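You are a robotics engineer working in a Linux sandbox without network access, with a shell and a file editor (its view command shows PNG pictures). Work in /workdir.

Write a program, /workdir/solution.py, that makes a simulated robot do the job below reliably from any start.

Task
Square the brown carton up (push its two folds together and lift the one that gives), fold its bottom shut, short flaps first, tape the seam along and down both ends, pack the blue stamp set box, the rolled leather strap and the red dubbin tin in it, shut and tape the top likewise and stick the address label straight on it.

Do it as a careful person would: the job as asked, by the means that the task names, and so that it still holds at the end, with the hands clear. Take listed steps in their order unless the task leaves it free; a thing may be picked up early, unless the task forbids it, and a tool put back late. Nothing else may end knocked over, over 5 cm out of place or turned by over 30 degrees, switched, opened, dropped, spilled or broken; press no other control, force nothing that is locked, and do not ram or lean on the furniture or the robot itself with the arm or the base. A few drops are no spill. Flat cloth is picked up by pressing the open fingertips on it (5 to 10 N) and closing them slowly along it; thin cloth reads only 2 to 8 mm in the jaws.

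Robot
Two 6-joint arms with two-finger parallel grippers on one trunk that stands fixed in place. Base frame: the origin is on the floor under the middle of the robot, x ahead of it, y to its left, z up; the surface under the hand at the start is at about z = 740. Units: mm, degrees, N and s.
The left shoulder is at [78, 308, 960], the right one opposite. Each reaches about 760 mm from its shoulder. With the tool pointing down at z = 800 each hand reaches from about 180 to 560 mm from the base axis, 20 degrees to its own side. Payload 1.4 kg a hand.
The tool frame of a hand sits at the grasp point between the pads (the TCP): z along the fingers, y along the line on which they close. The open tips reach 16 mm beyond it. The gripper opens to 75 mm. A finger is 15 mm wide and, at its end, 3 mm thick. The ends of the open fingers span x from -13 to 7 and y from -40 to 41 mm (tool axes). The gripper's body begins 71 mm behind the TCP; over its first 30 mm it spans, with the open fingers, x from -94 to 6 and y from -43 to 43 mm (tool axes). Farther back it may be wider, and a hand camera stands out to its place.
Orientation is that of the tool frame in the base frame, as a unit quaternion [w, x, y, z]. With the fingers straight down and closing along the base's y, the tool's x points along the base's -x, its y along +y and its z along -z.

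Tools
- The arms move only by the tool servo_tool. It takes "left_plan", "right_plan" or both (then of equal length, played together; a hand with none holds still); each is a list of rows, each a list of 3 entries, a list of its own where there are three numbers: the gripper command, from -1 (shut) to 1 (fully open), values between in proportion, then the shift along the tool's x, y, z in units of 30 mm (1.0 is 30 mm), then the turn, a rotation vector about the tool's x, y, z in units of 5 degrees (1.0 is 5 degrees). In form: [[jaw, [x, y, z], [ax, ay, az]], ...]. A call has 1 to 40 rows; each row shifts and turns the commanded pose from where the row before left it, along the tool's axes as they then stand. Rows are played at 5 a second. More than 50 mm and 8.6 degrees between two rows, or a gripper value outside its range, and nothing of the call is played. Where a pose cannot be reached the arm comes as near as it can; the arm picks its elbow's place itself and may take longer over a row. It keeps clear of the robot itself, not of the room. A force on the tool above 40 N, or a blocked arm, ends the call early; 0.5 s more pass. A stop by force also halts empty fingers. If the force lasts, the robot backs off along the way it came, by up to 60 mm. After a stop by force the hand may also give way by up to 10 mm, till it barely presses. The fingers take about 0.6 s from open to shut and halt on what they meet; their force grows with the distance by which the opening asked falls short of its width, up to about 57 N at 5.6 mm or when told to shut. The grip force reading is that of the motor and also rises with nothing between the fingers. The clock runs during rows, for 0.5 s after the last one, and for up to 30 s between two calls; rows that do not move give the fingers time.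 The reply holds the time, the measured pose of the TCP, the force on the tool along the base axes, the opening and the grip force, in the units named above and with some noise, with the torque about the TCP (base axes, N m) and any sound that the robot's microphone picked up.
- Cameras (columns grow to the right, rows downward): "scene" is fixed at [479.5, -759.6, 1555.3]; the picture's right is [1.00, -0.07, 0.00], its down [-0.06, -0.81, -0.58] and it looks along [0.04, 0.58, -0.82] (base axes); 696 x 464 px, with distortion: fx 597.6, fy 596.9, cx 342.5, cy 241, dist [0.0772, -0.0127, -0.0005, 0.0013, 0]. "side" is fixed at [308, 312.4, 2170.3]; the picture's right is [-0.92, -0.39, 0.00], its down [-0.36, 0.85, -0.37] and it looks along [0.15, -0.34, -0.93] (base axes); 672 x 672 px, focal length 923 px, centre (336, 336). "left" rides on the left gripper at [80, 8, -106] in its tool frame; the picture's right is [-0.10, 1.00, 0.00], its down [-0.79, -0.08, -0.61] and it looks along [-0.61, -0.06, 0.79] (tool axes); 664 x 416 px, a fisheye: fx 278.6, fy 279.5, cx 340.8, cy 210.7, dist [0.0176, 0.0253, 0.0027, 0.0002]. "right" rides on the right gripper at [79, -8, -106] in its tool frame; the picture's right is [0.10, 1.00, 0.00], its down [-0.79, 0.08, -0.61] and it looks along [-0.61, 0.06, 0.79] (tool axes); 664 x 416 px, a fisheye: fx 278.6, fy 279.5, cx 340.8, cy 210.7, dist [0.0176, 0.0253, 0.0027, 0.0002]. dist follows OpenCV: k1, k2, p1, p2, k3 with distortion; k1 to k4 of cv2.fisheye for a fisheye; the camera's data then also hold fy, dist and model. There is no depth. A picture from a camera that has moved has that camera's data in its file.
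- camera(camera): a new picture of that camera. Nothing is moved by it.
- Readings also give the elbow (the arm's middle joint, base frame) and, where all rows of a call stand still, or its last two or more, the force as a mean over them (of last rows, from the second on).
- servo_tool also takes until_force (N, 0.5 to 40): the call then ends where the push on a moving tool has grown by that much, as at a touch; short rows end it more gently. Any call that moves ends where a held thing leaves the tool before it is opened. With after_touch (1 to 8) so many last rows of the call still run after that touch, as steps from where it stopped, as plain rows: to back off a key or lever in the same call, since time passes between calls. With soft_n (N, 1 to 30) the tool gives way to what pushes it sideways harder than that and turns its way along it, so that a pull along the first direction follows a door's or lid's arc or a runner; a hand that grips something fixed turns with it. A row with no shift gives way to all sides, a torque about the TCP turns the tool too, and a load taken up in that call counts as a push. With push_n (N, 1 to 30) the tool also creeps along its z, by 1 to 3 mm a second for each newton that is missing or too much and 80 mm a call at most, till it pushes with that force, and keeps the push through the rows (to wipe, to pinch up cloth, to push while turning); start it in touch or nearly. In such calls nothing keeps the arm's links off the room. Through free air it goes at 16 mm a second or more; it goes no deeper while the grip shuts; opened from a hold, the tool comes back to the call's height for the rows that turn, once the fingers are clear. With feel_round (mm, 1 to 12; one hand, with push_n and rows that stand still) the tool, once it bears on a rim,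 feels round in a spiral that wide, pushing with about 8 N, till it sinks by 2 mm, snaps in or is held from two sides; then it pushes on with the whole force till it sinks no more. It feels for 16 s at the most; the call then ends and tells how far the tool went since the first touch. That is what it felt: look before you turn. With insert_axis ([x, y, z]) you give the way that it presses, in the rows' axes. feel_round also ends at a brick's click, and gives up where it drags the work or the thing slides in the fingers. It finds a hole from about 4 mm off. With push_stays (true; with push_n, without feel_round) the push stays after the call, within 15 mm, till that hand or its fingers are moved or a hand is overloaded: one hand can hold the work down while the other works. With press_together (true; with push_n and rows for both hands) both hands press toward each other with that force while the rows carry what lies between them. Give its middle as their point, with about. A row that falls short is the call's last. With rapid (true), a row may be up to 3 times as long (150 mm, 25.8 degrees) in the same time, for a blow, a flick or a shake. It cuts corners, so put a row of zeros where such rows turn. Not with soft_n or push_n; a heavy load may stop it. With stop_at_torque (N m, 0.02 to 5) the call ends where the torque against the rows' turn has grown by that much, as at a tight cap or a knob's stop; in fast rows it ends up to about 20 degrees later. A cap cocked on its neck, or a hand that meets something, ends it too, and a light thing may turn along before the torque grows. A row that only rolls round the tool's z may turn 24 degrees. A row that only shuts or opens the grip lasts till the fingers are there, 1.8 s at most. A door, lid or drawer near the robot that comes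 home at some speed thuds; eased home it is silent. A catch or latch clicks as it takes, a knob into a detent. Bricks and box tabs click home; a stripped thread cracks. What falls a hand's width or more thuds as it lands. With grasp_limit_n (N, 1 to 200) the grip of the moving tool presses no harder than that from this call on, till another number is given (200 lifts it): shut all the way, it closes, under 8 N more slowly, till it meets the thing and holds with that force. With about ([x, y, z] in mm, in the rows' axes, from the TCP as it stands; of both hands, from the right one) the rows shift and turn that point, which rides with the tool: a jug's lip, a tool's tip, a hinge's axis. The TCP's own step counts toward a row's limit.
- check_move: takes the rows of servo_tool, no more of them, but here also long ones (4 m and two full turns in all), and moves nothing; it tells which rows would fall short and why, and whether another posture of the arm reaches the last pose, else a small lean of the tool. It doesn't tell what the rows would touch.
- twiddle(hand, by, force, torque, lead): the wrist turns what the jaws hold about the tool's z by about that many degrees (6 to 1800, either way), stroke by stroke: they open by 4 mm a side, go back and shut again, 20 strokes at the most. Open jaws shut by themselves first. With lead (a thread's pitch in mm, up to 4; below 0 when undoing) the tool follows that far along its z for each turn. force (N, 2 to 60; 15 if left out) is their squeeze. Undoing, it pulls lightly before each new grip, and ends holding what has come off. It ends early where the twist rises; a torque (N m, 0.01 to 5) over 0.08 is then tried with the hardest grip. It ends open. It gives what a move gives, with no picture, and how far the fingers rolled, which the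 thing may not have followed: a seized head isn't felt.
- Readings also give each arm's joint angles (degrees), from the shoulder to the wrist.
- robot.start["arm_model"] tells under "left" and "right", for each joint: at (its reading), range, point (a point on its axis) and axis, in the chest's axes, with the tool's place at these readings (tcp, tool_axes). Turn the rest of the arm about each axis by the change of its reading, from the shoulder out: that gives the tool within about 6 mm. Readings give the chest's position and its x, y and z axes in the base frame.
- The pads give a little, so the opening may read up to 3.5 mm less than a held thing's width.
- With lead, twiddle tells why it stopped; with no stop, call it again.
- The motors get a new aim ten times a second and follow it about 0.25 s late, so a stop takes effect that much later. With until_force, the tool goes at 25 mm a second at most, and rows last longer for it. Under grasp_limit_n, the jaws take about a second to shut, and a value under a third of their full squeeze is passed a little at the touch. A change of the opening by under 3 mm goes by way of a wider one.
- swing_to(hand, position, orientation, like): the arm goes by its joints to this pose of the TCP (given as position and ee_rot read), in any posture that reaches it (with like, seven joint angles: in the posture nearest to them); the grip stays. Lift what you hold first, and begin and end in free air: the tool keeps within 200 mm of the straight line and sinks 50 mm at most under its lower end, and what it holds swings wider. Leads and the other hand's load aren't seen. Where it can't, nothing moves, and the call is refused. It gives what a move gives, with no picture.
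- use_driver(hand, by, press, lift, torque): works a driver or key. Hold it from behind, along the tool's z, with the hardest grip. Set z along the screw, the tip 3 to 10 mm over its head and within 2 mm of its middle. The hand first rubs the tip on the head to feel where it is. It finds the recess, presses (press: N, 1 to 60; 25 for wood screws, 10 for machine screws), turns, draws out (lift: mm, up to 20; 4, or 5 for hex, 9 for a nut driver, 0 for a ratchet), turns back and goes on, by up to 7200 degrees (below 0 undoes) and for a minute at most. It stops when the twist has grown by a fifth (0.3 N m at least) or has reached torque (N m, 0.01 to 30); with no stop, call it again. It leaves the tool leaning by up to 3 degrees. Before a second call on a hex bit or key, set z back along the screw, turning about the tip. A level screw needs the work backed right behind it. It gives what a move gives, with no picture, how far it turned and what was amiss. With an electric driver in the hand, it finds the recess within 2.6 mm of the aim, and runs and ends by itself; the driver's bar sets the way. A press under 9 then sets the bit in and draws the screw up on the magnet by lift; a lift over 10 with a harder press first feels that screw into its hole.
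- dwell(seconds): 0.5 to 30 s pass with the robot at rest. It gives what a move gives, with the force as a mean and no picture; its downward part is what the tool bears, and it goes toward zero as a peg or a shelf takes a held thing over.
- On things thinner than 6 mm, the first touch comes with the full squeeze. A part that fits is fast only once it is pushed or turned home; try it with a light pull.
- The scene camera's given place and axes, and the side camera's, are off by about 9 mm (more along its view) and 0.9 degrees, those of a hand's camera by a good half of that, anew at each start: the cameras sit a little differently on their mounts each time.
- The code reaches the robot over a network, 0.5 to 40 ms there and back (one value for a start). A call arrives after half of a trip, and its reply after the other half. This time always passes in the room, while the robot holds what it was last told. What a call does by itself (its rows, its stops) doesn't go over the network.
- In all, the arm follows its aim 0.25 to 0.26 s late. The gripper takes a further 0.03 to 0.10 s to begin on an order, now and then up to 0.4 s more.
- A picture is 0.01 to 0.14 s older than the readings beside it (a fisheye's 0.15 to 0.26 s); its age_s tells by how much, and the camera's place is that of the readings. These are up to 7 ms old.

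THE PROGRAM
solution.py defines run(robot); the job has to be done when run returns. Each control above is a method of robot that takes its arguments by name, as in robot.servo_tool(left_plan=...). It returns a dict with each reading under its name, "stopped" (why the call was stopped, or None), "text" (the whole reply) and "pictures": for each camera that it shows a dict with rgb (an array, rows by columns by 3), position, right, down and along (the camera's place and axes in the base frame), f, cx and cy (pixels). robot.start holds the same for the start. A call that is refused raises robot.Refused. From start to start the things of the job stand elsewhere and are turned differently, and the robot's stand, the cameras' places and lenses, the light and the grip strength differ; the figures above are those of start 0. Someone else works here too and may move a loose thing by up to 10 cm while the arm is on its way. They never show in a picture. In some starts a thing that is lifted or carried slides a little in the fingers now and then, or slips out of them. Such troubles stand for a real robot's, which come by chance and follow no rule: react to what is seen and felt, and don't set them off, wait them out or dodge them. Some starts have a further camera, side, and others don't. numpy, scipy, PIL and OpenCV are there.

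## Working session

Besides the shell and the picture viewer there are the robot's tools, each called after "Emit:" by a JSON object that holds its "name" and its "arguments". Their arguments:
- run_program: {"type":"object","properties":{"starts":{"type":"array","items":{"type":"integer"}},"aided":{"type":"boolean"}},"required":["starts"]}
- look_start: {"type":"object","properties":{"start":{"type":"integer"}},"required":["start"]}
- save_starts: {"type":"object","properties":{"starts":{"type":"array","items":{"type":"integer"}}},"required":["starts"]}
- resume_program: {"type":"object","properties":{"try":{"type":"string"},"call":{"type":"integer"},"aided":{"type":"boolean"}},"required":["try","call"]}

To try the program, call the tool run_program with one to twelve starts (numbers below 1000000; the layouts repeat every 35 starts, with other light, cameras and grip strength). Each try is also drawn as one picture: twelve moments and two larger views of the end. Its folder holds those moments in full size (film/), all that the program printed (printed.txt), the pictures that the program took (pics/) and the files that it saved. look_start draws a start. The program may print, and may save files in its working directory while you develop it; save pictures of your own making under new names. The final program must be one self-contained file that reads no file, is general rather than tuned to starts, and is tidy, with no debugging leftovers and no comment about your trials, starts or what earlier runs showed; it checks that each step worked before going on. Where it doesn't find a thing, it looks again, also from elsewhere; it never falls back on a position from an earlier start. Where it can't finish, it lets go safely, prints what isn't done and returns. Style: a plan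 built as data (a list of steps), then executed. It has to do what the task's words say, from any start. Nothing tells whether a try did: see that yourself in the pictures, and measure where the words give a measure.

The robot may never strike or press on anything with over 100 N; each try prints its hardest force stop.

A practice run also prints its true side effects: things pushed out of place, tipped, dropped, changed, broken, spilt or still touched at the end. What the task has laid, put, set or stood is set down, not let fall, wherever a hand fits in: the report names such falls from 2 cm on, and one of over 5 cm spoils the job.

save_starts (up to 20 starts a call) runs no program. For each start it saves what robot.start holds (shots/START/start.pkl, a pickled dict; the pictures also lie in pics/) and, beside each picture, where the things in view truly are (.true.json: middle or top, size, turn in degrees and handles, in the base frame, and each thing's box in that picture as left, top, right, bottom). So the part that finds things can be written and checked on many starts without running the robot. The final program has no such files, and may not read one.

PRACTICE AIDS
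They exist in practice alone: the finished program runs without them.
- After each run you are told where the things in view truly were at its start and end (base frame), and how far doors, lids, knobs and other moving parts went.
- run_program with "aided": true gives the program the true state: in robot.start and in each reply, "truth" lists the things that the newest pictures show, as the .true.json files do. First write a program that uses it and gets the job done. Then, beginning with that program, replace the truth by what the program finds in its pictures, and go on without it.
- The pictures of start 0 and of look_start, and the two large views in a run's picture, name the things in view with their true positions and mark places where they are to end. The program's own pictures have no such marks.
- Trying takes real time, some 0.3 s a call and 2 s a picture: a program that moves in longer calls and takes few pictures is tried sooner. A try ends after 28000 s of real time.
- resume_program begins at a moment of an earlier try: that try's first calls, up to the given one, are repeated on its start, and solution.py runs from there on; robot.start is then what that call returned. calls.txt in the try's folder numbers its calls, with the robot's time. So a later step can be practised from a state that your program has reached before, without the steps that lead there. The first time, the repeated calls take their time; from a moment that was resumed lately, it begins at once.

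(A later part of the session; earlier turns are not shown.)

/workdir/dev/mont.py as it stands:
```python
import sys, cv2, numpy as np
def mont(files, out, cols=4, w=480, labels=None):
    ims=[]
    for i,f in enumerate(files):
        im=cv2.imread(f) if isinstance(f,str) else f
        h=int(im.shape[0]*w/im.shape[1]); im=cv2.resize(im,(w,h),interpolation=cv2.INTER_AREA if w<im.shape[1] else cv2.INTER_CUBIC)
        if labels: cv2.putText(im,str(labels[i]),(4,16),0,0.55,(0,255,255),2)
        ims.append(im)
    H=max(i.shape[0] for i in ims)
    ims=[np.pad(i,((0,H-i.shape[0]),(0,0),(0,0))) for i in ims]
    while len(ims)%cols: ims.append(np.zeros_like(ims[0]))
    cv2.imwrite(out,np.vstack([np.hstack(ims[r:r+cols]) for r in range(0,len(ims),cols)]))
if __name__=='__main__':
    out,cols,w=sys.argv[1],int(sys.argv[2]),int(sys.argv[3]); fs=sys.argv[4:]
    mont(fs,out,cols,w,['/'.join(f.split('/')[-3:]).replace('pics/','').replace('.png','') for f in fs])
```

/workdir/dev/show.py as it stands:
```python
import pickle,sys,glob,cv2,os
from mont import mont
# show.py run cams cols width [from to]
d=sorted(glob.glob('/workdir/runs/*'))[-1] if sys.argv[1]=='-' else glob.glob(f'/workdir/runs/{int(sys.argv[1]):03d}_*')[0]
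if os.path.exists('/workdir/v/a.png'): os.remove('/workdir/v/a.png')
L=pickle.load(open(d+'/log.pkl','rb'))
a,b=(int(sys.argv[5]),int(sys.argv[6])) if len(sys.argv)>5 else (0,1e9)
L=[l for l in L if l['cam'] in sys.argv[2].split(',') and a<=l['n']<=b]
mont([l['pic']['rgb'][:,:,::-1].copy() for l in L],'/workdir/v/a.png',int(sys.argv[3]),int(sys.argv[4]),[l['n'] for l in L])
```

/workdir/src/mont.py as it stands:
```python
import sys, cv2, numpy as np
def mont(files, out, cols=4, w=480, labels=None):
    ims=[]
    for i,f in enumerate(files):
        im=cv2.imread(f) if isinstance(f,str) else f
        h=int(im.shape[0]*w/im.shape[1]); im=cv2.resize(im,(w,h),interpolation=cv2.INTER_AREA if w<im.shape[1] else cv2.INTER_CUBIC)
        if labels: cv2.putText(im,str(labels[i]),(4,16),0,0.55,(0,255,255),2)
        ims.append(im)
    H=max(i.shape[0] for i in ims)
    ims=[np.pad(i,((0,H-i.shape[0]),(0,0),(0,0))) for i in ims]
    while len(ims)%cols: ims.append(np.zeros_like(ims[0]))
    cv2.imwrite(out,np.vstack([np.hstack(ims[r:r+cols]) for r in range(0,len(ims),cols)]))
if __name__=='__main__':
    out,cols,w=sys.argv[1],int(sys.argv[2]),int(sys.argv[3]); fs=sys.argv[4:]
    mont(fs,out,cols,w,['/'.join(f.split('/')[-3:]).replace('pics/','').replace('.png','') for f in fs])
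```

```bash
cd /workdir && cat src/g_job.py src/h_plan.py
```

```text
from f_job import *
# ------------------------------------------------------------------------------------------ folding and taping

FAR, LEFT, NEAR, RIGHT = range(4)


def on_flap(box, side, fold, depth, along, hand, force):
    """The pose and the push of a hand whose fingertip bears on an upper flap, or is 12 mm off it without force."""
    flap = turn(Z, 90 * side) @ shift((WIDE, LONG)[side % 2], along, HINGES[side]) @ turn(Y, -fold)
    return box @ pose(apply(flap, (3 if force else 15, 0, depth))) @ hand, (-force * (box @ flap)[:3, 0], origin(inv(hand)))


def press(job, touches, **options):
    job.rig.move({arm: T for arm, (T, _) in touches.items()}, {arm: push for arm, (_, push) in touches.items()}, **options)


def fold_shut(job, place):
    """Folds the short flaps, then the long ones, and leaves the left hand holding them down.

    The left jaws straddle the far flap: one finger keeps the left flap down while both bend the far flap over it.
    """
    rig, left, right = job.rig, job.left, job.right
    put_carton(job, job.shapes['carton'], place)
    box = slant = None

    def fork(fold, force, across=21, opening=75):
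        return on_flap(box, LEFT, fold, 47, -across, aim(-90, 71) @ shift(-5, opening / 2 + 2, -15), force)

    def tip(fold, force, yaw, pitch):
        return on_flap(box, RIGHT, fold, 54, 30, aim(yaw + 0.17 * fold, pitch + 0.11 * fold, 6) @ BY_TIP, force)

    def shorts(fold, force):
        return {left: fork(fold, force), right: tip(fold, force, *slant)}

    def near(fold, force):
        return on_flap(box, NEAR, fold, 62, -28, aim(18, 62 - 0.3 * fold, 38) @ BY_TIP, force)

    def astride(fold, force):
        return on_flap(box, FAR, fold, 50, 76, aim(-90, 74 - 0.2 * fold) @ shift(-3, -39, -15), force)

    def folded(*folds):
        job.note('carton', np.r_[job.places['carton'][:3], 0, folds])

    def come():
        nonlocal box, slant
        box, slants = job.frame('carton'), vec(*every((28, 22, 16, 10), (48, 54, 60, 66)))
        ways = np.stack([tip(fold, force, *slants.T)[0] for fold, force in ((-18, 0), (0, 0), (30, 1), (60, 1), (94, 1))], 1)
        context = dict(ignore=['carton'], also=rig.room['carton'][4:7:2], opening=0, other=NOTHING)
        slant = slants[rig.choose(right, ways, norm(slants - slants[0]) / 3, **context)]
        for (arm, (T, _)), opening in zip(shorts(-18, 0).items(), (75, 0)):
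            rig.travel(arm, T, opening)
    job.approach('carton', rig.arms, come)
    press(job, shorts(0, 0), settle=1)
    for fold, force in ((0, 0.2), (18, 4.5), (37, 5.5), (56, 5.5), (75, 5.5), (94, 4.5)):
        press(job, shorts(fold, force), step=6, settle=fold > 0)
    require(max(left.above, right.above) < 8, 'the short flaps are not down')
    press(job, {left: fork(94, 3.5, WIDE - 7, 10)}, openings={left: 10}, rows=9)
    hinge = box @ shift(WIDE, 0, HINGES[FAR])
    rig.move({left: hinge @ turn(Y, -np.linspace(12, 48, 4)) @ inv(hinge) @ left.goal})
    folded(42, 90, 0, 90)
    rig.move({right: shift(z=22) @ right.goal}, {right: NO_FORCE})
    rig.travel(right, pose(-20 * box[:3, 0]) @ near(0, 0)[0])
    for fold, force in ((0, 0.2), (18, 4.5), (37, 6), (56, 6.5), (74, 7), (90, 12)):
        press(job, {right: near(fold, force), left: (left.goal, (-force * cos(fold) * box[:3, 0] - 3.5 * Z, left.push[1]))}, step=6)
    require(right.above < 9, 'the near flap is not down')
    rig.move({left: shift(z=16) @ left.goal}, {left: NO_FORCE}, openings={left: 36})
    rig.move({left: left.goal @ shift(z=-110)}, step=20)
    folded(20, 90, 90, 90)
    job.search('carton', [study(v) for v in rig.look(left, right)], job.places['carton'], (20, 20, 12, 0, 25, 0, 0, 0))
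    box, rest = job.frame('carton'), job.places['carton'][4 + FAR]
    rig.travel(left, astride(rest, 0)[0] @ shift(z=-70), 75)
    for fold, force in ((rest, 0), (rest + 18, 5), (62, 8), (77, 8), (90, 12)):
        press(job, {left: astride(fold, force)}, step=7)
    rig.move({right: shift(z=30) @ right.goal}, {right: NO_FORCE, left: -13 * Z})
    folded(90, 90, 90, 90)
    require(left.above < 9, 'the long flaps are not down')
    job.brace = left.goal, left.push


# The roller's way: place along the seam, height over the top, the gun's lean, and its push along and up.
TAPE_START = [(-165, -55, -15, 0, 0), (-146, -55, -15, 0, 0)]
TAPE_FIRST_HALF = [(-136, -55, -15, 6, 0), (-136, -12, -15, 6, 0), (-137, 3, -14, 1.5, 0), (-131, 15, -10, 0.5, 0),
                   (-112, 14, -5, 0, -2), (-104, 12, 0, 0, -6), (-10, 12, 8, 0, -6)]
TAPE_SECOND_HALF = [(105, 12, 35, 0, -6), (124, 13, 42, 0, -2), (136, 9, 46, -0.5, -0.5), (138, -10, 48, -2, 0),
                    (136, -16, 48, -6, 0), (136, -55, 48, -6, 0)]
TAPE_CUT = [(138, -55, 30, -4, 0), (142, -55, 15, -3, 0), (175, -45, 10, 0, 0), (180, 50, 10, 0, 0)]


def tape_seam(job):
    rig, left, right = job.rig, job.left, job.right

    def roller(along, height, lean, forward, upward):
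        box, grasp = job.frame('carton'), job.grasp[right]
        gun = box @ shift(0, along, TOP + height) @ turn(X, -lean) @ turn(Y, -90) @ turn(Z, 180) @ pose(-ROLLER)
        return gun @ grasp, (box[:3, :3] @ (0, forward, upward), apply(inv(grasp), ROLLER))

    def roll(way):
        rig.heard = ''
        for stop in way:
            press(job, {right: roller(*stop)}, step=6)
        return rig.heard
    press(job, {left: job.brace}, step=6)
    park_gun(job)
    job.watch(right, origin(job.frame('carton')), 330, 45)
    job.find('carton', [right])
    take_gun(job, TAPING_GRASPS)
    rig.travel(right, roller(*TAPE_START[0])[0], step=30)
    check_gun(job)
    press(job, {right: roller(*TAPE_START[1])}, settle=3)
    require(roll(TAPE_FIRST_HALF).count('rip') > 3, 'the tape has not taken')
    hold = job.frame('carton') @ shift(66, 78, TOP + 3) @ aim(-112, 61, -42) @ BY_TIP
    job.brace = hold, -14 * Z
    rig.move({left: [shift(z=30) @ left.goal, shift(z=30) @ hold]}, {left: NO_FORCE}, openings={left: 0})
    press(job, {left: job.brace}, step=6)
    require(roll(TAPE_SECOND_HALF).count('rip') > 4, 'the tape has not been laid to the end')
    require('snap' in roll(TAPE_CUT), 'the tape is not cut')
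    rig.move({left: shift(z=40) @ hold}, {left: NO_FORCE})
    lay_gun(job, GUN_STAND)
    require(not bare_spots(job).any(), 'the tape does not cover the seam and both ends')


def bare_spots(job):
    """For spots along the seam and down both ends: whether they are seen, and no yellower than the card beside them."""
    box, spots = job.frame('carton'), vec(0, [-LONG - 2, -95, -30, 30, 95, LONG + 2], TOP - np.array([32, 0, 0, 0, 0, 32]))
    for arm, side in zip(job.rig.arms, (1, -1)):
        job.watch(arm, apply(box, (0, side * 70, TOP)), 300, 50, side * box[:3, 1])
    views = [study(v) for v in job.rig.look(*job.rig.arms)]
    job.find('carton', job.rig.arms, views)
    box, seen, taped = job.frame('carton'), False, False
    points = np.stack([apply(box, spots + across * X) for across in (-55, -10, 10, 55)])
    for view in views:
        facing = (unit(apply(inv(box), origin(view.T)) - spots) * [-Y, Z, Z, Z, Z, Y]).sum(-1) > 0.25
        plain = facing & np.multiply(*view.sample(view.open, points)).all(0)
        yellow = view.sample(view.yellow, points)[0]
        seen, taped = seen | plain, taped | plain & (yellow[1:3].mean(0) > yellow[::3].mean(0) + 0.12)
    return seen & ~taped


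# ----------------------------------------------------------------------------------------------------- packing

# For each of the goods: the hand's pitches, and its berth across and along the carton.
BERTHS = {'stamp set box': ((0, -8, 8), 36, (0, -14, 14)), 'leather strap': ((16, 22), -34, (-40, -36, -32)),
          'dubbin tin': ((-12, -18), -34, (40, 36, 32))}
CARTON_FLOOR = TABLE + 8


def footing(job, places):
    """The frames at the feet of things that stand at these places, on the tray or on the table."""
    x, y, yaw = np.moveaxis(places, -1, 0)
    on_tray = (np.abs(apply(inv(job.frame('tray')), vec(x, y, 0))) < 85).all(-1)
    return spot(x, y, TABLE + 4 * on_tray, yaw)


def grasps_on(shape, pitches):
    return shift(z=shape.bounds[1][2] - 9) @ aim(*every(np.arange(90, 450, shape.turns), pitches))


def body_of(name):
    """Balls that cover one of the goods."""
    if name == 'stamp set box':
        return vec(*every((-10, 10), (-40, 0, 40), 18, 18))
    return np.array([(0, 0, 19, 30.0)])


def down_to(poses):
    return shift(z=np.array([85, 40, 0])) @ poses[..., None, :, :]


def pick(job, arm, name, pitches):
    rig = job.rig

    def way_in():
        paths = down_to(footing(job, job.places[name]) @ grasps_on(job.shapes[name], pitches))
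        return paths[rig.choose(arm, paths, np.arange(len(paths)) % len(pitches) * 4, opening=70, ignore=[name, 'tray', 'table'])]
    job.approach(name, [arm], lambda: rig.travel(arm, way_in()[0], 70))
    path = way_in()
    rig.move({arm: path[1]}, step=20, settle=1)
    rig.move({arm: path[2]}, settle=1)
    rig.jaws({arm: 0}, force=20)
    require(abs(arm.width - 2 * job.shapes[name].bounds[1][0]) < 8, f'the {name} is not in the hand')
    job.hold(arm, name, inv(footing(job, job.places[name])) @ path[2], body_of(name))
    rig.move({arm: path[0]}, step=15)


def set_down(job, arm, path):
    """Brings what a hand holds down a path, lets go of it there and goes back up."""
    rig = job.rig
    rig.travel(arm, path[0], step=30, settle=1)
    try:
        rig.move({arm: path[1:-1]}, step=15, settle=1)
        rig.feel_down(arm, path[-1], 7.5)
        require(arm.width > 20, f'the {job.holding[arm]} has slipped out')
        job.let_go(arm)
        rig.jaws({arm: arm.width + 11})
    finally:
        rig.move({arm: path[(path[:, 2, 3] > arm.here[2, 3] + 10)[1:].sum()::-1]}, step=18)


def ease_of_fetching(job, name, feet):
    paths = down_to(feet[:, None] @ grasps_on(job.shapes[name], BERTHS[name][0]))[:, :, ::2]
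    return job.rig.rate(job.right, paths, opening=70, ignore=[name, 'tray', 'table'], other=NOTHING).max(-1)


def free_places(job, name):
    """Where a thing could stand, on the tray or on the table beside it, and how easily the right hand takes it from there."""
    rig, tray = job.rig, job.frame('tray')
    x, y, yaw = every(np.arange(-76, 30, 12), np.arange(-300, 50, 10), np.arange(0, job.shapes[name].turns, 15))
    feet = footing(job, np.c_[apply(tray, vec(x, y, 0))[:, :2], yaw + yaw_of(tray)])
    balls = carry(feet, body_of(name))
    on_tray = (np.abs(apply(inv(tray), balls[..., :3])[..., :2]) + balls[..., 3:] < (82, 77)).all((1, 2))
    beside = (off_blocks(balls * [1, 1, 0, 1] + [0, 0, TABLE + 6, 0], rig.room['tray']) > 6) & (balls[..., 0] > tray[0, 3] - 92)
    others = [b for thing, group in rig.room.items() if thing not in (name, 'tray', 'table') for b in group]
    feet = feet[(on_tray | beside.all(1)) & (off_blocks(balls, others).min(1) > 8) & (np.abs(origin(feet)[:, 1]) < 110)]
    return feet, ease_of_fetching(job, name, feet)


def hand_over(job, name):
    """The left hand stands a thing where the right one can take it."""
    rig, left = job.rig, job.left
    feet, ease = free_places(job, name)
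    require((ease > 2).any(), f'there is no place to hand the {name} over')
    feet, ease = feet[ease > 2], ease[ease > 2]
    job.rest(job.right)
    context = dict(opening=64, ignore=[name, 'tray', 'table'])
    onward = {pitch: rig.rate(left, down_to(feet[::len(feet) // 40 + 1, None] @ grasps_on(job.shapes[name], pitch)), **context).max()
              for pitch in (0, 15, -15, 30)}
    pick(job, left, name, [pitch for pitch in onward if onward[pitch] > max(onward.values()) - 8])
    turns = turn(Z, np.arange(0, 360, max(job.shapes[name].turns, 30)))
    paths = down_to(feet[:, None] @ turns @ job.grasp[left]).reshape(-1, 3, 4, 4)
    path = paths[rig.choose(left, paths, -np.repeat(ease, len(turns)), **context)]
    set_down(job, left, path)


def is_packed(job, name):
    """Looks down into the carton for the thing's colour."""
    box = job.frame('carton')
    job.watch(job.right, apply(box, (0, 0, -15)), 320, 4)
    view = study(job.rig.look(job.right, fixed=False)[0])
    points = apply(box, patch(np.arange(-80, 81, 5), np.arange(-115, 116, 5), -15))
    shows = np.multiply(*view.sample(view.colours[SHAPES[name].marks[0][0]], points[None]))[0] > 0
    return (shows & ~job.behind_carton(points, origin(view.T))).sum() > 20


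def pack(job, name):
    if name in job.rig.room or not is_packed(job, name):
        job.find_again(name)
        if ease_of_fetching(job, name, footing(job, job.places[name][None]))[0] < 4:
            hand_over(job, name)
        stow(job, name)
        del job.rig.room[name]
        require(is_packed(job, name), f'the {name} is not in the carton')


def stow(job, name):
    rig, right = job.rig, job.right
    pitches, across, alongs = BERTHS[name]
    job.rest(job.left)
    pick(job, right, name, pitches)
    rise, share = np.array([(195, 0.92), (145, 0.85), (95, 0.7), (45, 0.5), (0, 0)]).T
    twists = (-6, 0) if name == 'stamp set box' else (0, 7, 14)
    twist, along, drift, tilt = (a[:, None] for a in every(twists, alongs, (-5, 0, 5, 10), (12, 19, 26, 5)))
    upright = pose(R=job.grasp[right][:3, :3])
    upright = turn(Z, -heading(upright[:3, 1])) @ upright
    floor = spot(*job.places['carton'][:2], CARTON_FLOOR + job.grasp[right][2, 3] + 1, job.places['carton'][2])
    tilt = 0.28 * across * (1 - share) + tilt * share ** 2
    paths = floor @ shift(across + (drift - across) * share, along, rise) @ turn(Y, -tilt) @ turn(Z, twist) @ upright
    context = dict(opening=60, ignore=['table', 'carton'], also=rig.room['carton'][:8])
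    set_down(job, right, paths[rig.choose(right, paths, np.abs(along[:, 0] - alongs[0]) / 3, **context)])


# --------------------------------------------------------------------------------------------------- the label

LABEL_FIELD = spot(-43, 0, TOP, -90)  # on the near flap, along the seam
FREE_LENGTH = 95  # of the label beyond the fingertips


def peel_label(job):
    """Pinches the end that overhangs the feeder, and lifts it over the rest so that the label peels. Gives the pinch."""
    rig, left = job.rig, job.left
    skew, pitch, roll = (a[:, None] for a in every((0, 15, -15, 30, -30), (60, 70, 50), (90, -90)))
    pinches = turn(Z, roll) @ turn(Y, skew) @ BY_TIP
    back, peeled, steeper = np.array([(55, 0, 0), (27, 0, 0), (0, 0, 0), (0, 25, 8), (0, 60, 10), (0, 135, 5)]).T
    job.approach('label', [left], lambda: job.watch(left, origin(job.frame('label')) + 815 * Z, 200, 25))
    paths = job.frame('label') @ shift(-39 - back + 0.4 * peeled, 0, 815 + 0.8 * peeled) @ aim(0, pitch - steeper) @ pinches
    best = rig.choose(left, paths, np.arange(len(paths)), opening=40, ignore=['label'])
    rig.travel(left, paths[best, 0], 40)
    for T in paths[best, 1:3]:
        rig.move({left: T}, settle=2)
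    rig.jaws({left: 0})
    rig.move({left: paths[best, 3:]}, step=5)
    view = study(rig.look(left, fixed=False)[0])
    feeder = apply(job.frame('label'), patch((0, 25, 50), (-25, 0, 25), 815))
    require(np.multiply(*view.sample(view.colours['white'], feeder[None])).mean() < 0.1, 'the label is still on the feeder')
    left.held = carry(inv(pinches[best, 0]), vec(*every(5, (-22, 22), (20, 50, 80), 18)))
    return pinches[best, 0]


def stick_label(job):
    """Lays the label on the top, far end first, pins it while the left hand lets go, and dabs it down all over."""
    rig, left, right = job.rig, job.left, job.right
    put_carton(job, UPRIGHT, PACKING, 65)
    job.rest(right)
    pinch = peel_label(job)
    field = job.frame('carton') @ LABEL_FIELD
    rise = np.array([55, 42, 32, 22, 12, 4])
    paths = field @ shift(57 - FREE_LENGTH * cos(rise), 0, FREE_LENGTH * sin(rise)) @ aim(0, np.array([[62], [68], [56]])) @ pinch
    path = paths[rig.choose(left, paths, np.arange(3) * 5, opening=0, touching=20, other=NOTHING)]
    points = field @ pose(np.r_[[(25, 0, 0)], patch((40, 0, -40), (-23, 0, 23), 0)])
    yaw, pitch, spin = every(np.arange(60, 200, 15), (25, 40), (-60, -30, 0, 30, 60))
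    ways = points @ (aim(yaw, pitch, spin) @ BY_TIP)[:, None]
    beside = rig.rate(right, ways[:, :1], opening=0, touching=4, other=left.balls(left.joints(path[-1])))
    dabs = ways[rig.choose(right, ways, -beside, opening=0, touching=4, other=NOTHING)]
    rig.travel(left, path[0], step=30, settle=2)
    rig.move({left: path[1:]}, step=5)
    left.held = NOTHING
    rig.travel(right, shift(z=35) @ dabs[0], 0)
    rig.move({right: dabs[0]}, {right: -6 * Z}, step=8)
    rig.move({left: shift(z=5) @ left.goal}, openings={left: 10}, rows=3)
    rig.move({left: left.goal @ shift(z=-60)}, step=6)
    job.watch(left, origin(field), 330, 50)
    for T in dabs[1:]:
        rig.move({right: shift(z=14) @ np.array([right.goal, T])}, {right: NO_FORCE}, rows=2)
        rig.move({right: T}, {right: -9 * Z}, step=5)
    rig.move({right: shift(z=50) @ right.goal}, {right: NO_FORCE})


def check_label(job):
    field = job.frame('carton') @ LABEL_FIELD
    job.rest(job.left)
    job.watch(job.right, origin(field), 280, 30)
    views = [study(v) for v in job.rig.look(job.right)]
    job.find('carton', [job.right], views)
    field = job.frame('carton') @ LABEL_FIELD
    sureness, place = job.match(STUCK_LABEL, views, np.r_[origin(field)[:2], yaw_of(field)], np.array([40, 40, 25]), 400)
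    require(sureness > 0.42, 'the label is not on the top')
    require(abs(place[2] - yaw_of(field)) < 8, 'the label is crooked')
from g_job import *
# --------------------------------------------------------------------------------------------------- the plan


def clear_hands(job):
    for arm in job.rig.arms:
        job.rest(arm)


PLAN = [
    ('find the things', survey),
    ('square the carton up', square_up),
    ('lay the tape gun ready', park_gun),
    ('stand the carton bottom up', put_carton, BOTTOM_UP, WORK),
    ('fold the bottom shut', fold_shut, WORK),
    ('tape the bottom', tape_seam),
    ('lay the carton on its side', put_carton, ON_ITS_SIDE, TURNING),
    ('stand the carton upright', put_carton, UPRIGHT, PACKING),
    ('pack the stamp set box', pack, 'stamp set box'),
    ('pack the leather strap', pack, 'leather strap'),
    ('pack the dubbin tin', pack, 'dubbin tin'),
    ('fold the top shut', fold_shut, PACKING),
    ('tape the top', tape_seam),
    ('stick the label on', stick_label),
    ('see that the label sits straight', check_label),
]
TIDYING = [
    ('put the tape gun back', return_gun),
    ('take the hands clear', clear_hands),
]


def recover(job, arm):
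    """Frees a hand after a mishap: it lays down what it still holds, and what it has lost is noted as lost."""
    job.rig.wait(1)
    name = job.holding.get(arm)
    if name and arm.width < 10:
        job.let_go(arm)
        del job.rig.room[name]
    job.rig.withdraw(arm)
    if arm not in job.holding:
        arm.held = NOTHING
    elif name == 'tape gun':
        lay_gun(job, GUN_STAND)
    else:
        set_down(job, arm, down_to(footing(job, job.places[name]) @ job.grasp[arm]))
    job.rest(arm)


def succeeds(job, what, action, *arguments):
    try:
        action(job, *arguments)
    except (Failed, job.rig.robot.Refused) as trouble:
        print(f'Could not {what}: {trouble}.')
        return False
    return True


def carry_out(job, what, step, *arguments):
    """Tries a step a few times. While the tape is tried again, the left hand goes on holding the flaps down."""
    for _ in range(5):
        if succeeds(job, what, step, *arguments):
            return True
        for arm in [job.right] if step is tape_seam else job.rig.arms[::-1]:
            any(succeeds(job, f'free the {arm.name} hand', recover, arm) for _ in range(3))
    succeeds(job, 'free the left hand', recover, job.left)
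    return False


def run(robot):
    job, undone = Job(robot), []
    for step in PLAN:
        if undone or not carry_out(job, *step):
            undone.append(step[0])
    for step in TIDYING:
        if not carry_out(job, *step):
            undone.append(step[0])
    print(f"Not done: {'; '.join(undone)}." if undone else 'The carton is packed, taped and labelled.')
```

```bash
cd /workdir && cat src/z_dev.py src/build.py src/out.sh src/show.py src/lib.py src/x_sq.py; ls runs/057_start3 runs/057_start3/film; cat src/dry.py
```

```text
from h_plan import *
import pickle, sys, types, base64, zlib, contextlib, traceback, time
np.set_printoptions(precision=1, suppress=True, linewidth=200)
def I(v): return ','.join(str(int(round(x))) for x in v)
class Tap:
    def __init__(s, robot, n):
        s.r, s.start, s.Refused, s.n, s.truth, s.t = robot, robot.start, robot.Refused, n, {}, 0
    def __getattr__(s, name):
        def call(**k):
            r = getattr(s.r, name)(**k); s.n += 1; s.t = r.get('time', s.t)
            if name == 'camera': s.truth.update({t['name']: t for t in r.get('truth', [])})
            else: s.last = r
            if set(str(r.get('heard') or '').replace(',', ' ').split()) - {'rip'}: print('   ', s.n, 'heard', r['heard'])
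            for key in r:
                if 'out of reach' in key:
                    print('   ', s.n, key[:10], r[key])
            return r
        return call
LOG, FITS, STATES = [], [], {}
def tell(tap):
    out = []
    for k, t in sorted(tap.truth.items()):
        if 'now' in t:
            if abs(t['now']) > 2 and abs(t['now']-90) > 1.5 and k[13:] not in ('back wall', 'right wall'): out.append(''.join(w[:2 if w == 'back' else 1] for w in k.split()[2:]) + '=%d' % t['now'])
        elif k == 'brown carton': out.append(f"{I(t['centre'])} y{t['yaw']:.0f} t{t['tilt']}")
    return ' '.join(out)
def pack_view(v):
    d = {k: getattr(v, k) for k in ('name', 'given', 'T', 'focal', 'centre', 'fisheye', 'dist', 'posture', 'arms', 'n')}
    d['png'] = cv2.imencode('.png', v.rgb)[1]; return d
def instrument():
    look, search, play, evidence = Rig.look, Job.search, Rig.play, Shape.evidence
    def look2(s, *a, **k):
        s.robot.truth = {}; V = look(s, *a, **k)
        for i, v in enumerate(V): v.n = s.robot.n - len(V) + 1 + i; LOG.append({**pack_view(v), 'truth': dict(s.robot.truth)})
        return V
    def evidence2(s, x, views):
        e = evidence(s, x, views); FITS.append((s, x, [v.n for v in views], e))
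        return e
    def search2(s, name, *a, **k):
        n0 = len(FITS); ok = search(s, name, *a, **k)
        if len(FITS) == n0: print('  see', name, 'hidden'); return ok
        f = max(FITS[n0:], key=lambda f: min(1.5 * f[3][0], f[3][1]) if f[0].marks else f[3][0])
        print('  see', s.rig.robot.n, name, I(f[1]), 'ev', *[I(np.array(f[3][:1 + bool(f[0].marks)]) * 100) for f in FITS[n0:]], '' if ok else 'NO', *(['|', tell(s.rig.robot)] if name == 'carton' else [])); return ok
    def play2(s, paths, *a, **k):
        try: play(s, paths, *a, **k)
        finally:
            if TRACE[0] <= s.step <= TRACE[1] and hasattr(s.robot, 'r') and 'last' in s.robot.__dict__:
                who = [f for f in traceback.extract_stack()[:-1] if f.name not in ('move', 'jaws', '<lambda>')][-1]
                if who.name not in ('settle', 'travel', 'survey'):
                    n = s.robot.n
                    if FILM:
                        fixed, s.fixed = s.fixed, {c: x for c, x in s.fixed.items() if c in FILM}; s.look(*[a for a in s.arms if a.name in FILM]); s.fixed = fixed
                    print('   ', n, who.name[:9], *[f"{a.name[0]} e{I(change(a.goal, a.here))} F{I(s.robot.last[a.name + '_ft_force'])} w{a.width:.0f}/{s.robot.last[a.name + '_gripper_force']:.0f}" for a in paths], *(['|', tell(s.robot)] if FILM else []))
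    seat = seat_of_gun
    def seat2(v, T):
        g = seat(v, T); print('  held', v.n, change(np.eye(4), inv(TAPING_GRASPS[0]) @ g)); return g
    globals()['seat_of_gun'] = seat2
    def spy(name, fmt):
        old = globals()[name]
        def new(*a):
            got = {}
            def prof(fr, ev, arg):
                if ev == 'return' and fr.f_code is old.__code__: got.update(fr.f_locals)
            def trace(fr, ev, arg): return (lambda *x: prof(*x)) if fr.f_code is old.__code__ else None
            sys.settrace(trace)
            try: return old(*a)
            finally:
                sys.settrace(None)
                try: print('  ' + name, eval(fmt, {**globals(), **got}))
                except Exception as e: pass
        globals()[name] = new
        for L in (PLAN, TIDYING): L[:] = [tuple(new if x is old else x for x in st) for st in L]
    spy('bare_spots', "I(seen), I(taped)"); spy('is_packed', "view.n, int(shows.sum()), int((shows & ~job.behind_carton(points, origin(view.T))).sum())")
    spy('check_label', "round(float(sureness), 2), I(change(np.eye(4), inv(field) @ STUCK_LABEL.frame(place)))")
    Rig.look, Job.search, Rig.play, Shape.evidence = look2, search2, play2, evidence2
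def peek(job):
    rig=job.rig; fixed, rig.fixed = rig.fixed, {'scene': rig.fixed['scene']}; rig.look(); rig.fixed = fixed; return rig.robot.truth
class Held(Shape): pass
def register():
    m = sys.modules['sol'] = types.ModuleType('sol'); m.__dict__.update(globals())
    for c in list(globals().values()):
        if isinstance(c, type) and c.__module__ == Failed.__module__ and c is not Failed: c.__module__ = 'sol'
def run(robot):
    register(); instrument()
    with open('out.txt', 'w', buffering=1) as f, contextlib.redirect_stdout(f):
        if STATE:
            first, n, job = pickle.loads(zlib.decompress(base64.b64decode(STATE))); job.rig.robot = Tap(robot, n); job.shapes.update(SHAPES)
            for k, v in dict(guises={}, holding={}, gun_home=None, brace=(job.left.goal, job.left.push)).items(): job.__dict__.setdefault(k, v)
            job.guises.update({n: [s, *GUISES.get(n, ())] for n, s in SHAPES.items()})
            if 'carton' in job.shapes:
                c = job.shapes['carton']; job.guises['carton'] = [s for s in (OPENED, BOTTOM_UP, ON_ITS_SIDE, UPRIGHT) if (s.lying, s.shut) == (c.lying, c.shut)]; job.shapes['carton'] = job.guises['carton'][0]
        else: first, job = 0, Job(Tap(robot, 0))
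        tap = job.rig.robot
        try:
            for k, (name, step, *args) in list(enumerate(PLAN + TIDYING))[first:LAST + 1]:
                job.rig.step = k
                if RETRY: require(carry_out(job, name, step, *args), 'gave up')
                else: step(job, *args)
                job.rig.wait(0.5); job.rig.robot = None; STATES[k + 1] = tap.n, pickle.dumps((k + 1, tap.n, job)); job.rig.robot = tap
                print(f'DONE {k} {name} call {tap.n} t={tap.t:.0f}')
        except Exception as e:
            print('FAIL', tap.n, repr(e), [f'{f.name}:{f.lineno}' for f in traceback.extract_tb(e.__traceback__)[1:]])
            job.rig.look(*job.rig.arms)
    pickle.dump((LOG, FITS), open('log.pkl', 'wb')); pickle.dump(STATES, open('states.pkl', 'wb'))
# build.py [final] [from=RUN[.START]:STEP] [last=K] [trace=a-b] [film=scene,side] [retry=1]
import sys,re,pickle,base64,glob,zlib
A=dict(a.partition('=')[::2] for a in sys.argv[1:])
mods=['a_geo','b_cam','c_rig','d_cal','e_see','f_job','g_job','h_plan']+([] if 'final' in A else ['z_dev'])
t='\n\n'.join(re.sub(r'^from \w+ import \*\n','',open(f'/workdir/src/{m}.py').read(),flags=re.M) for m in mods)
if 'exp' in A: t+='\n'+open(f"/workdir/src/x_{A['exp']}.py").read()+f"\nPLAN[{A['from'].split(':')[1]}:]=[('exp',exp)];TIDYING.clear()\n"
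if 'final' not in A:
    state=None
    if 'from' in A:
        r,k=A['from'].split(':'); r,_,s=r.partition('.'); d=glob.glob(f'/workdir/runs/{int(r):03d}_start{s or "*"}')[0]
        n,b=pickle.load(open(d+'/states.pkl','rb'))[int(k)]; state=base64.b64encode(zlib.compress(b)); print('resume',d.split('/')[-1],n)
    t+=f"\nSTATE={state!r}\nLAST={A.get('last',99)}\nTRACE={tuple(map(int,A.get('trace','-1--1'.replace('-1--1','99-99')).split('-')))}\nFILM={A.get('film','')!r}\nRETRY={A.get('retry',0)}\n"
open('/workdir/solution.py','w').write(t); compile(t,'solution.py','exec')
cd /workdir; date +%T; n=$(ls runs | tail -1 | cut -c1-3); for d in runs/${R:-$n}_*; do echo $d; cut -c1-${W:-200} $d/out.txt | grep -E "${G:-.}" | tail -${T:-200}; done; [ -n "$1" ] && python3 src/show.py - "$@"; true
# show.py RUN cols width [cams] [a-b | n,n,..] [at=x,y,z,r] [raw]
from lib import *
if os.path.exists('v/a.png'): os.remove('v/a.png')
ims=[];ns=[]
for run in sys.argv[1].split('+'):
    L,F=logs(run); sel=list(L); at=None
    for a in sys.argv[4:]:
        if a=='raw': F=[]
        elif a[:3]=='at=': at=np.array(a[3:].split(','),float)
        elif a[:5]=='last=': sel=sel[-int(a[5:]):]
        elif a[0].isalpha(): sel=[n for n in sel if L[n]['name'] in a]
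        elif '-' in a: lo,hi=map(int,a.split('-')); sel=[n for n in sel if lo<=n<=hi]
        else: sel=[int(n) for n in a.split(',')]
    for n in sel:
        v=unpack(L[n]); im=draw(v,[f[:2] for f in {(type(f[0]),len(f[0].edges)):f for f in F if n in f[2]}.values()])
        if at is not None:
            uv=v.project(at[:3])[0]; r=int(at[3]*v.focal[0]/norm(at[:3]-origin(v.T))); im=cv2.getRectSubPix(im,(2*r,int(1.6*r)),tuple(map(float,uv)))
        elif v.name=='side': im=im[110:-110]
        ims.append(im); ns.append(n)
mont(ims,'v/a.png',int(sys.argv[2]),int(sys.argv[3]),ns)
import sys,glob,pickle,os
sys.path.insert(0,'/workdir')
import solution as S
from solution import *
from mont import mont
S.register()
def rundir(r):
    if r=='-': return max(glob.glob('/workdir/runs/*'))
    r,_,s=r.partition('.'); return glob.glob(f'/workdir/runs/{int(r):03d}_start{s or "*"}')[0]
def unpack(d):
    v=View.__new__(View); v.__dict__.update(d); v.rgb=cv2.imdecode(d['png'],1); return v
def logs(r):
    L,F=pickle.load(open(rundir(r)+'/log.pkl','rb')); return {d['n']:d for d in L},F
def state(r,k): return pickle.loads(pickle.load(open(rundir(r)+'/states.pkl','rb'))[k][1])[2]
def draw(v,fits):
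    im=v.rgb[...,::-1].copy()
    for s,x in fits:
        uv,ok=v.project(s.outline(x)); ok&=s.showing(x,v)>0
        for p in uv[ok][::2]: cv2.circle(im,tuple(int(a) for a in np.round(p*8)),7,(0,255,0),-1,cv2.LINE_AA,3)
    return im
def exp(job):
    rig,left,right=job.rig,job.left,job.right
    x,y,yaw=job.places['flat carton']; C=spot(x,y,TABLE,yaw); s=C[:3,1]
    L=lambda g,z:C@shift(0,LONG+3+g,3+z)@turn(X,-35)@aim(0,15)@BY_TIP
    R=lambda g,z,lean=20:C@shift(0,-293-g,z)@turn(X,lean)@aim(0,21)@pose(-end_of_finger(60))
    rig.travel(left,L(10,90),0); rig.travel(right,R(10,90),60)
    rig.move({left:L(9,14),right:R(11,18)},step=25,settle=2)
    rig.move({left:L(8,1),right:R(10,3)},step=6,settle=1)
    rig.move({left:L(-3,0),right:R(0,3)},step=6)
    rig.move({left:L(-3,-2)},{left:-8*Z-3*s,right:5*s},step=6)
    rig.move({right:R(-3,35)},step=8)
    for F in range(10,42,3):
        rig.move({},{left:-12*Z-0.7*F*s,right:F*s-0.07*F*Z})
        t=peek(job); lw=[v['now'] for k,v in t.items() if k.endswith(' wall') and 'now' in v]; print(F,lw,tell(rig.robot))
        if max(min(a,180-a) for a in lw)>20: break
runs/057_start3:
calls.txt
film
film.png
log.pkl
out.txt
pics
printed.txt
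solution.py
states.pkl

runs/057_start3/film:
00_0s.png
01_45s.png
02_137s.png
03_193s.png
04_309s.png
05_400s.png
06_481s.png
07_519s.png
08_623s.png
09_689s.png
10_778s.png
11_796s.png
# dry.py START.. : the plan on a kinematic stand-in with perfect sight
from lib import *
sys.path.insert(0,'/workdir/dev'); from lay import truth
import traceback,time
class Fake:
    class Refused(Exception): pass
    def __init__(s,st):
        s.start=pickle.load(open(f'/workdir/shots/{st}/start.pkl','rb')); s.t=0
        s.T={h:Arm(h,s.start).reading for h in('left','right')}; s.w={h:75 for h in s.T}
    def out(s):
        d={'stopped':None,'heard':'rip, '*12+'snap'}; s.t+=.5
        for h,T in s.T.items():
            x,y,z,w=Rotation.from_matrix(T[:3,:3]).as_quat(); d.update({h+'_position':T[:3,3],h+'_ee_rot':[w,x,y,z],h+'_width':s.w[h]})
        return d
    def servo_tool(s,**k):
        for h in s.T:
            for j,p,r in k.get(h+'_plan',[]):
                assert norm(np.array(p))<50/30 and norm(np.array(r))<8.6/5 and -1<=j<=1
                s.T[h]=s.T[h]@nudge(np.eye(4),np.r_[np.array(p)*30,np.array(r)*5]); s.w[h]=(j+1)*37.5
        s.t+=max(len(k.get(h+'_plan',[])) for h in s.T)/5
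        return s.out()
    def dwell(s,seconds): s.t+=seconds-.5; return s.out()
def layout(st):
    P=pickle.load(open('/workdir/src/layouts.pkl','rb'))[st%35]; return P
def search(s,name,views,guess,reach,tries=0):
    s.note(name,s.places.get(name,s.lay.get(name))); return True
Job.search=search; Rig.look=lambda s,*a,**k:[]; S.calibrate=lambda *a:[99]; S.STIFFNESS=S.STIFFNESS*1e4; S.FRICTION=S.FRICTION*0
HARD=('reach','room','free way')
def req(c,m):
    if not c and any(h in m for h in HARD): raise Failed(m)
S.require=req
exec(open('/workdir/src/dry_extra.py').read())
choose=Rig.choose; play=Rig.play; V='v' in sys.argv
def choose2(s,arm,paths,cost=0,**c):
    try: k=choose(s,arm,paths,cost,**c)
    except Failed:
        e=s.rate(arm,paths,**c); k=e.argmax(); q=arm.joints(paths[k])
        if V: print('    best',k,round(e[k]),'slack',I(arm.chain.slack(q)),'gap',I(s.gaps(arm,q,**c).min(-1)),[n for n in [*s.room,'also','arm'] if n not in c.get('ignore',())][s.gaps(arm,q,**c).min(0).argmin()],(''))
        raise
    f=traceback.extract_stack()[-2]
    if V and f.name!='watch': print('    choose',f.name,arm.name,k,'of',len(paths),'ease',round(s.rate(arm,paths[k:k+1],**c)[0]))
    return k
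def play2(s,paths,*a,**k):
    f=[f for f in traceback.extract_stack()[:-1] if f.name not in('move','jaws','settle')][-1]
    Q={arm:arm.joints(np.array(p)) for arm,p in paths.items()}; B={arm:arm.balls(Q.get(arm),arm.opening) for arm in s.arms}
    for arm,q in Q.items():
        for key,val in (('slack',arm.chain.slack(q).min()),('arms',off_balls(B[arm],B[s.other(arm)]).min()),('room',off_blocks(B[arm][:,-16:],[b for n,g in s.room.items() if n!='carton' for b in g]).min())):
            if val<s.worst.get(key,(99,))[0]: s.worst[key]=(round(val),arm.name[0],f.lineno)
    play(s,paths,*a,**k)
Rig.choose=choose2; Rig.play=play2
for st in [int(a) for a in sys.argv[1:] if a.isdigit()]:
    r=Fake(st); job=Job(r); job.lay=layout(st); o=[]; t0=time.time()
    try:
        for k,(name,step,*args) in enumerate(PLAN+TIDYING):
            job.rig.worst={}; step(job,*args); w=job.rig.worst
            if V: print(k,name,round(r.t),w)
            o+=[f'{k}:{n}{v}' for n,v in w.items() if v[0]<{'slack':3,'arms':8,'room':8}[n]]
        print(st,'ok',round(r.t),'s cpu',round(time.time()-t0),*o)
    except Exception as e: print(st,'FAIL',k,repr(e),[f'{f.name}:{f.lineno}' for f in traceback.extract_tb(e.__traceback__)[1:] if f.name[-1]!='2'],*o)
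```

```bash
cd /workdir && head -50 runs/057_start12/out.txt | cut -c1-150 | tail -42; python3 src/show.py 57.3 4 400 80-92
```

```text
  see 56 flat carton 439,-122,-16 ev 64,56 
    57 push_fold l e-2,3,0,0,1,-1 F0,-1,1 w0/39 r e-6,4,-2,1,1,1 F0,0,2 w0/36
    59 push_fold l e3,0,0,0,-1,0 F0,0,1 w0/39 r e3,0,1,-1,-1,1 F0,-1,1 w0/36
    63 go l e1,2,1,0,0,1 F0,1,1 w0/38 r e-4,1,-1,1,1,-1 F1,-1,-2 w0/37
    64 go l e-1,1,0,1,0,2 F4,14,11 w0/38 r e-4,-2,-3,0,2,-2 F-6,-18,4 w0/35
    65 go l e0,2,0,1,0,2 F4,15,11 w0/38 r e-3,-2,-1,0,1,-2 F-5,-19,-1 w0/36
    66 go l e1,3,0,1,0,2 F-1,7,6 w0/39 r e-3,1,-2,1,1,-1 F-3,-8,1 w0/36
    67 go l e2,8,-2,3,0,2 F1,11,7 w0/38 r e10,-18,11,-5,-3,-2 F-4,-14,3 w0/36
    68 go l e2,8,-2,2,0,2 F-2,3,2 w0/38 r e-3,6,-1,1,1,1 F-1,0,1 w0/37
    69 go l e1,1,1,0,0,0 F-1,0,-1 w0/39 r e2,0,3,0,-1,1 F0,0,-1 w0/36
  see 76 flat carton 440,-115,-16 ev 62,64 
    77 push_fold l e-2,2,0,1,1,0 F0,0,1 w0/39 r e-6,1,-3,1,2,0 F0,1,1 w0/36
    79 push_fold l e1,0,2,0,0,0 F1,1,1 w0/39 r e3,2,2,0,-1,0 F0,-1,1 w0/36
    83 go l e1,0,-2,0,0,1 F-2,3,0 w0/38 r e-4,0,-3,0,1,0 F0,-1,1 w0/36
    84 go l e-1,0,-2,1,0,1 F5,14,10 w0/38 r e-6,-2,-4,-1,2,-1 F-6,-20,-2 w0/36
    85 go l e-1,0,-2,1,0,1 F4,14,10 w0/38 r e-4,-3,-3,-1,1,0 F-5,-20,0 w0/36
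    86 go l e0,0,-3,0,0,1 F-1,8,7 w0/39 r e-3,-3,0,-1,1,0 F-1,-6,2 w0/36
    87 go l e0,0,-3,0,0,1 F-1,8,7 w0/38 r e13,-26,11,-7,-3,-3 F-4,-16,4 w0/36
    88 go l e1,0,-2,0,0,2 F-2,3,2 w0/39 r e-5,0,-4,0,1,0 F-1,-1,1 w0/36
    89 go l e-1,1,0,0,0,0 F0,0,-1 w0/38 r e3,0,2,0,-1,1 F-1,0,-1 w0/36
  see 96 flat carton 440,-111,-16 ev 54,63 
    97 push_fold l e-2,0,0,0,1,0 F0,0,2 w0/39 r e-6,3,-3,1,1,1 F0,0,1 w0/36
    99 push_fold l e1,0,0,0,-1,-1 F0,0,1 w0/39 r e1,-3,0,-1,-1,0 F0,0,2 w0/36
    103 go l e2,2,1,0,0,1 F0,2,1 w0/38 r e-2,2,-1,1,1,-1 F0,-2,-2 w0/36
    104 go l e1,2,-2,2,0,2 F4,12,10 w0/38 r e-4,0,-3,0,2,-1 F-8,-19,3 w0/37
    105 go l e1,2,-2,1,0,2 F5,13,9 w0/38 r e-4,0,-1,0,1,-1 F-7,-22,-1 w0/36
    106 go l e2,2,-2,1,0,2 F-1,6,5 w0/38 r e-4,1,0,1,1,0 F-3,-8,0 w0/36
    107 go l e2,3,-2,1,0,2 F0,7,5 w0/38 r e9,-24,10,-6,-3,-3 F-4,-17,4 w0/36
    108 go l e1,3,-1,1,0,2 F1,2,2 w0/39 r e-6,5,-2,1,1,1 F-14,-2,20 w0/36
    109 go l e1,3,0,1,0,0 F-1,0,-1 w0/39 r e3,1,4,0,-1,1 F0,-1,-2 w0/36
  see 116 flat carton 441,-108,-17 ev 60,61 
    117 push_fold l e-3,3,1,1,0,0 F0,0,1 w0/39 r e-5,1,0,0,0,0 F-2,0,2 w0/37
    119 push_fold l e3,-2,-1,0,-1,0 F-1,1,1 w0/39 r e2,-2,-1,-1,0,1 F0,0,1 w0/36
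    123 go l e-2,2,1,0,1,2 F-2,3,0 w0/39 r e-1,2,0,1,0,-1 F-1,-3,0 w0/36
    124 go l e-2,3,-1,1,1,2 F6,12,6 w0/38 r e-1,0,-1,0,0,-1 F-6,-21,1 w0/36
    125 go l e-2,3,-1,1,1,2 F6,14,7 w0/38 r e0,0,1,0,0,-1 F-7,-21,1 w0/36
    126 go l e-1,4,-1,1,1,2 F-2,7,0 w0/39 r e0,3,2,1,0,0 F-1,-6,-1 w0/36
    127 go l e0,5,-1,2,1,2 F2,6,2 w0/38 r e7,6,6,1,-2,1 F-1,-6,2 w0/36
    128 go l e0,6,-1,2,1,2 F1,4,1 w0/39 r e5,7,4,2,-2,1 F-1,-2,0 w0/36
    129 go l e0,10,-2,1,1,4 F3,8,-1 w0/39 r e0,-16,0,-5,0,-2 F-5,-8,2 w0/36
    130 feel_down r e3,-16,3,-5,-1,-1 F-4,-9,6 w0/36
    131 feel_down r e7,-16,7,-5,-2,-1 F-4,-9,13 w0/36
```

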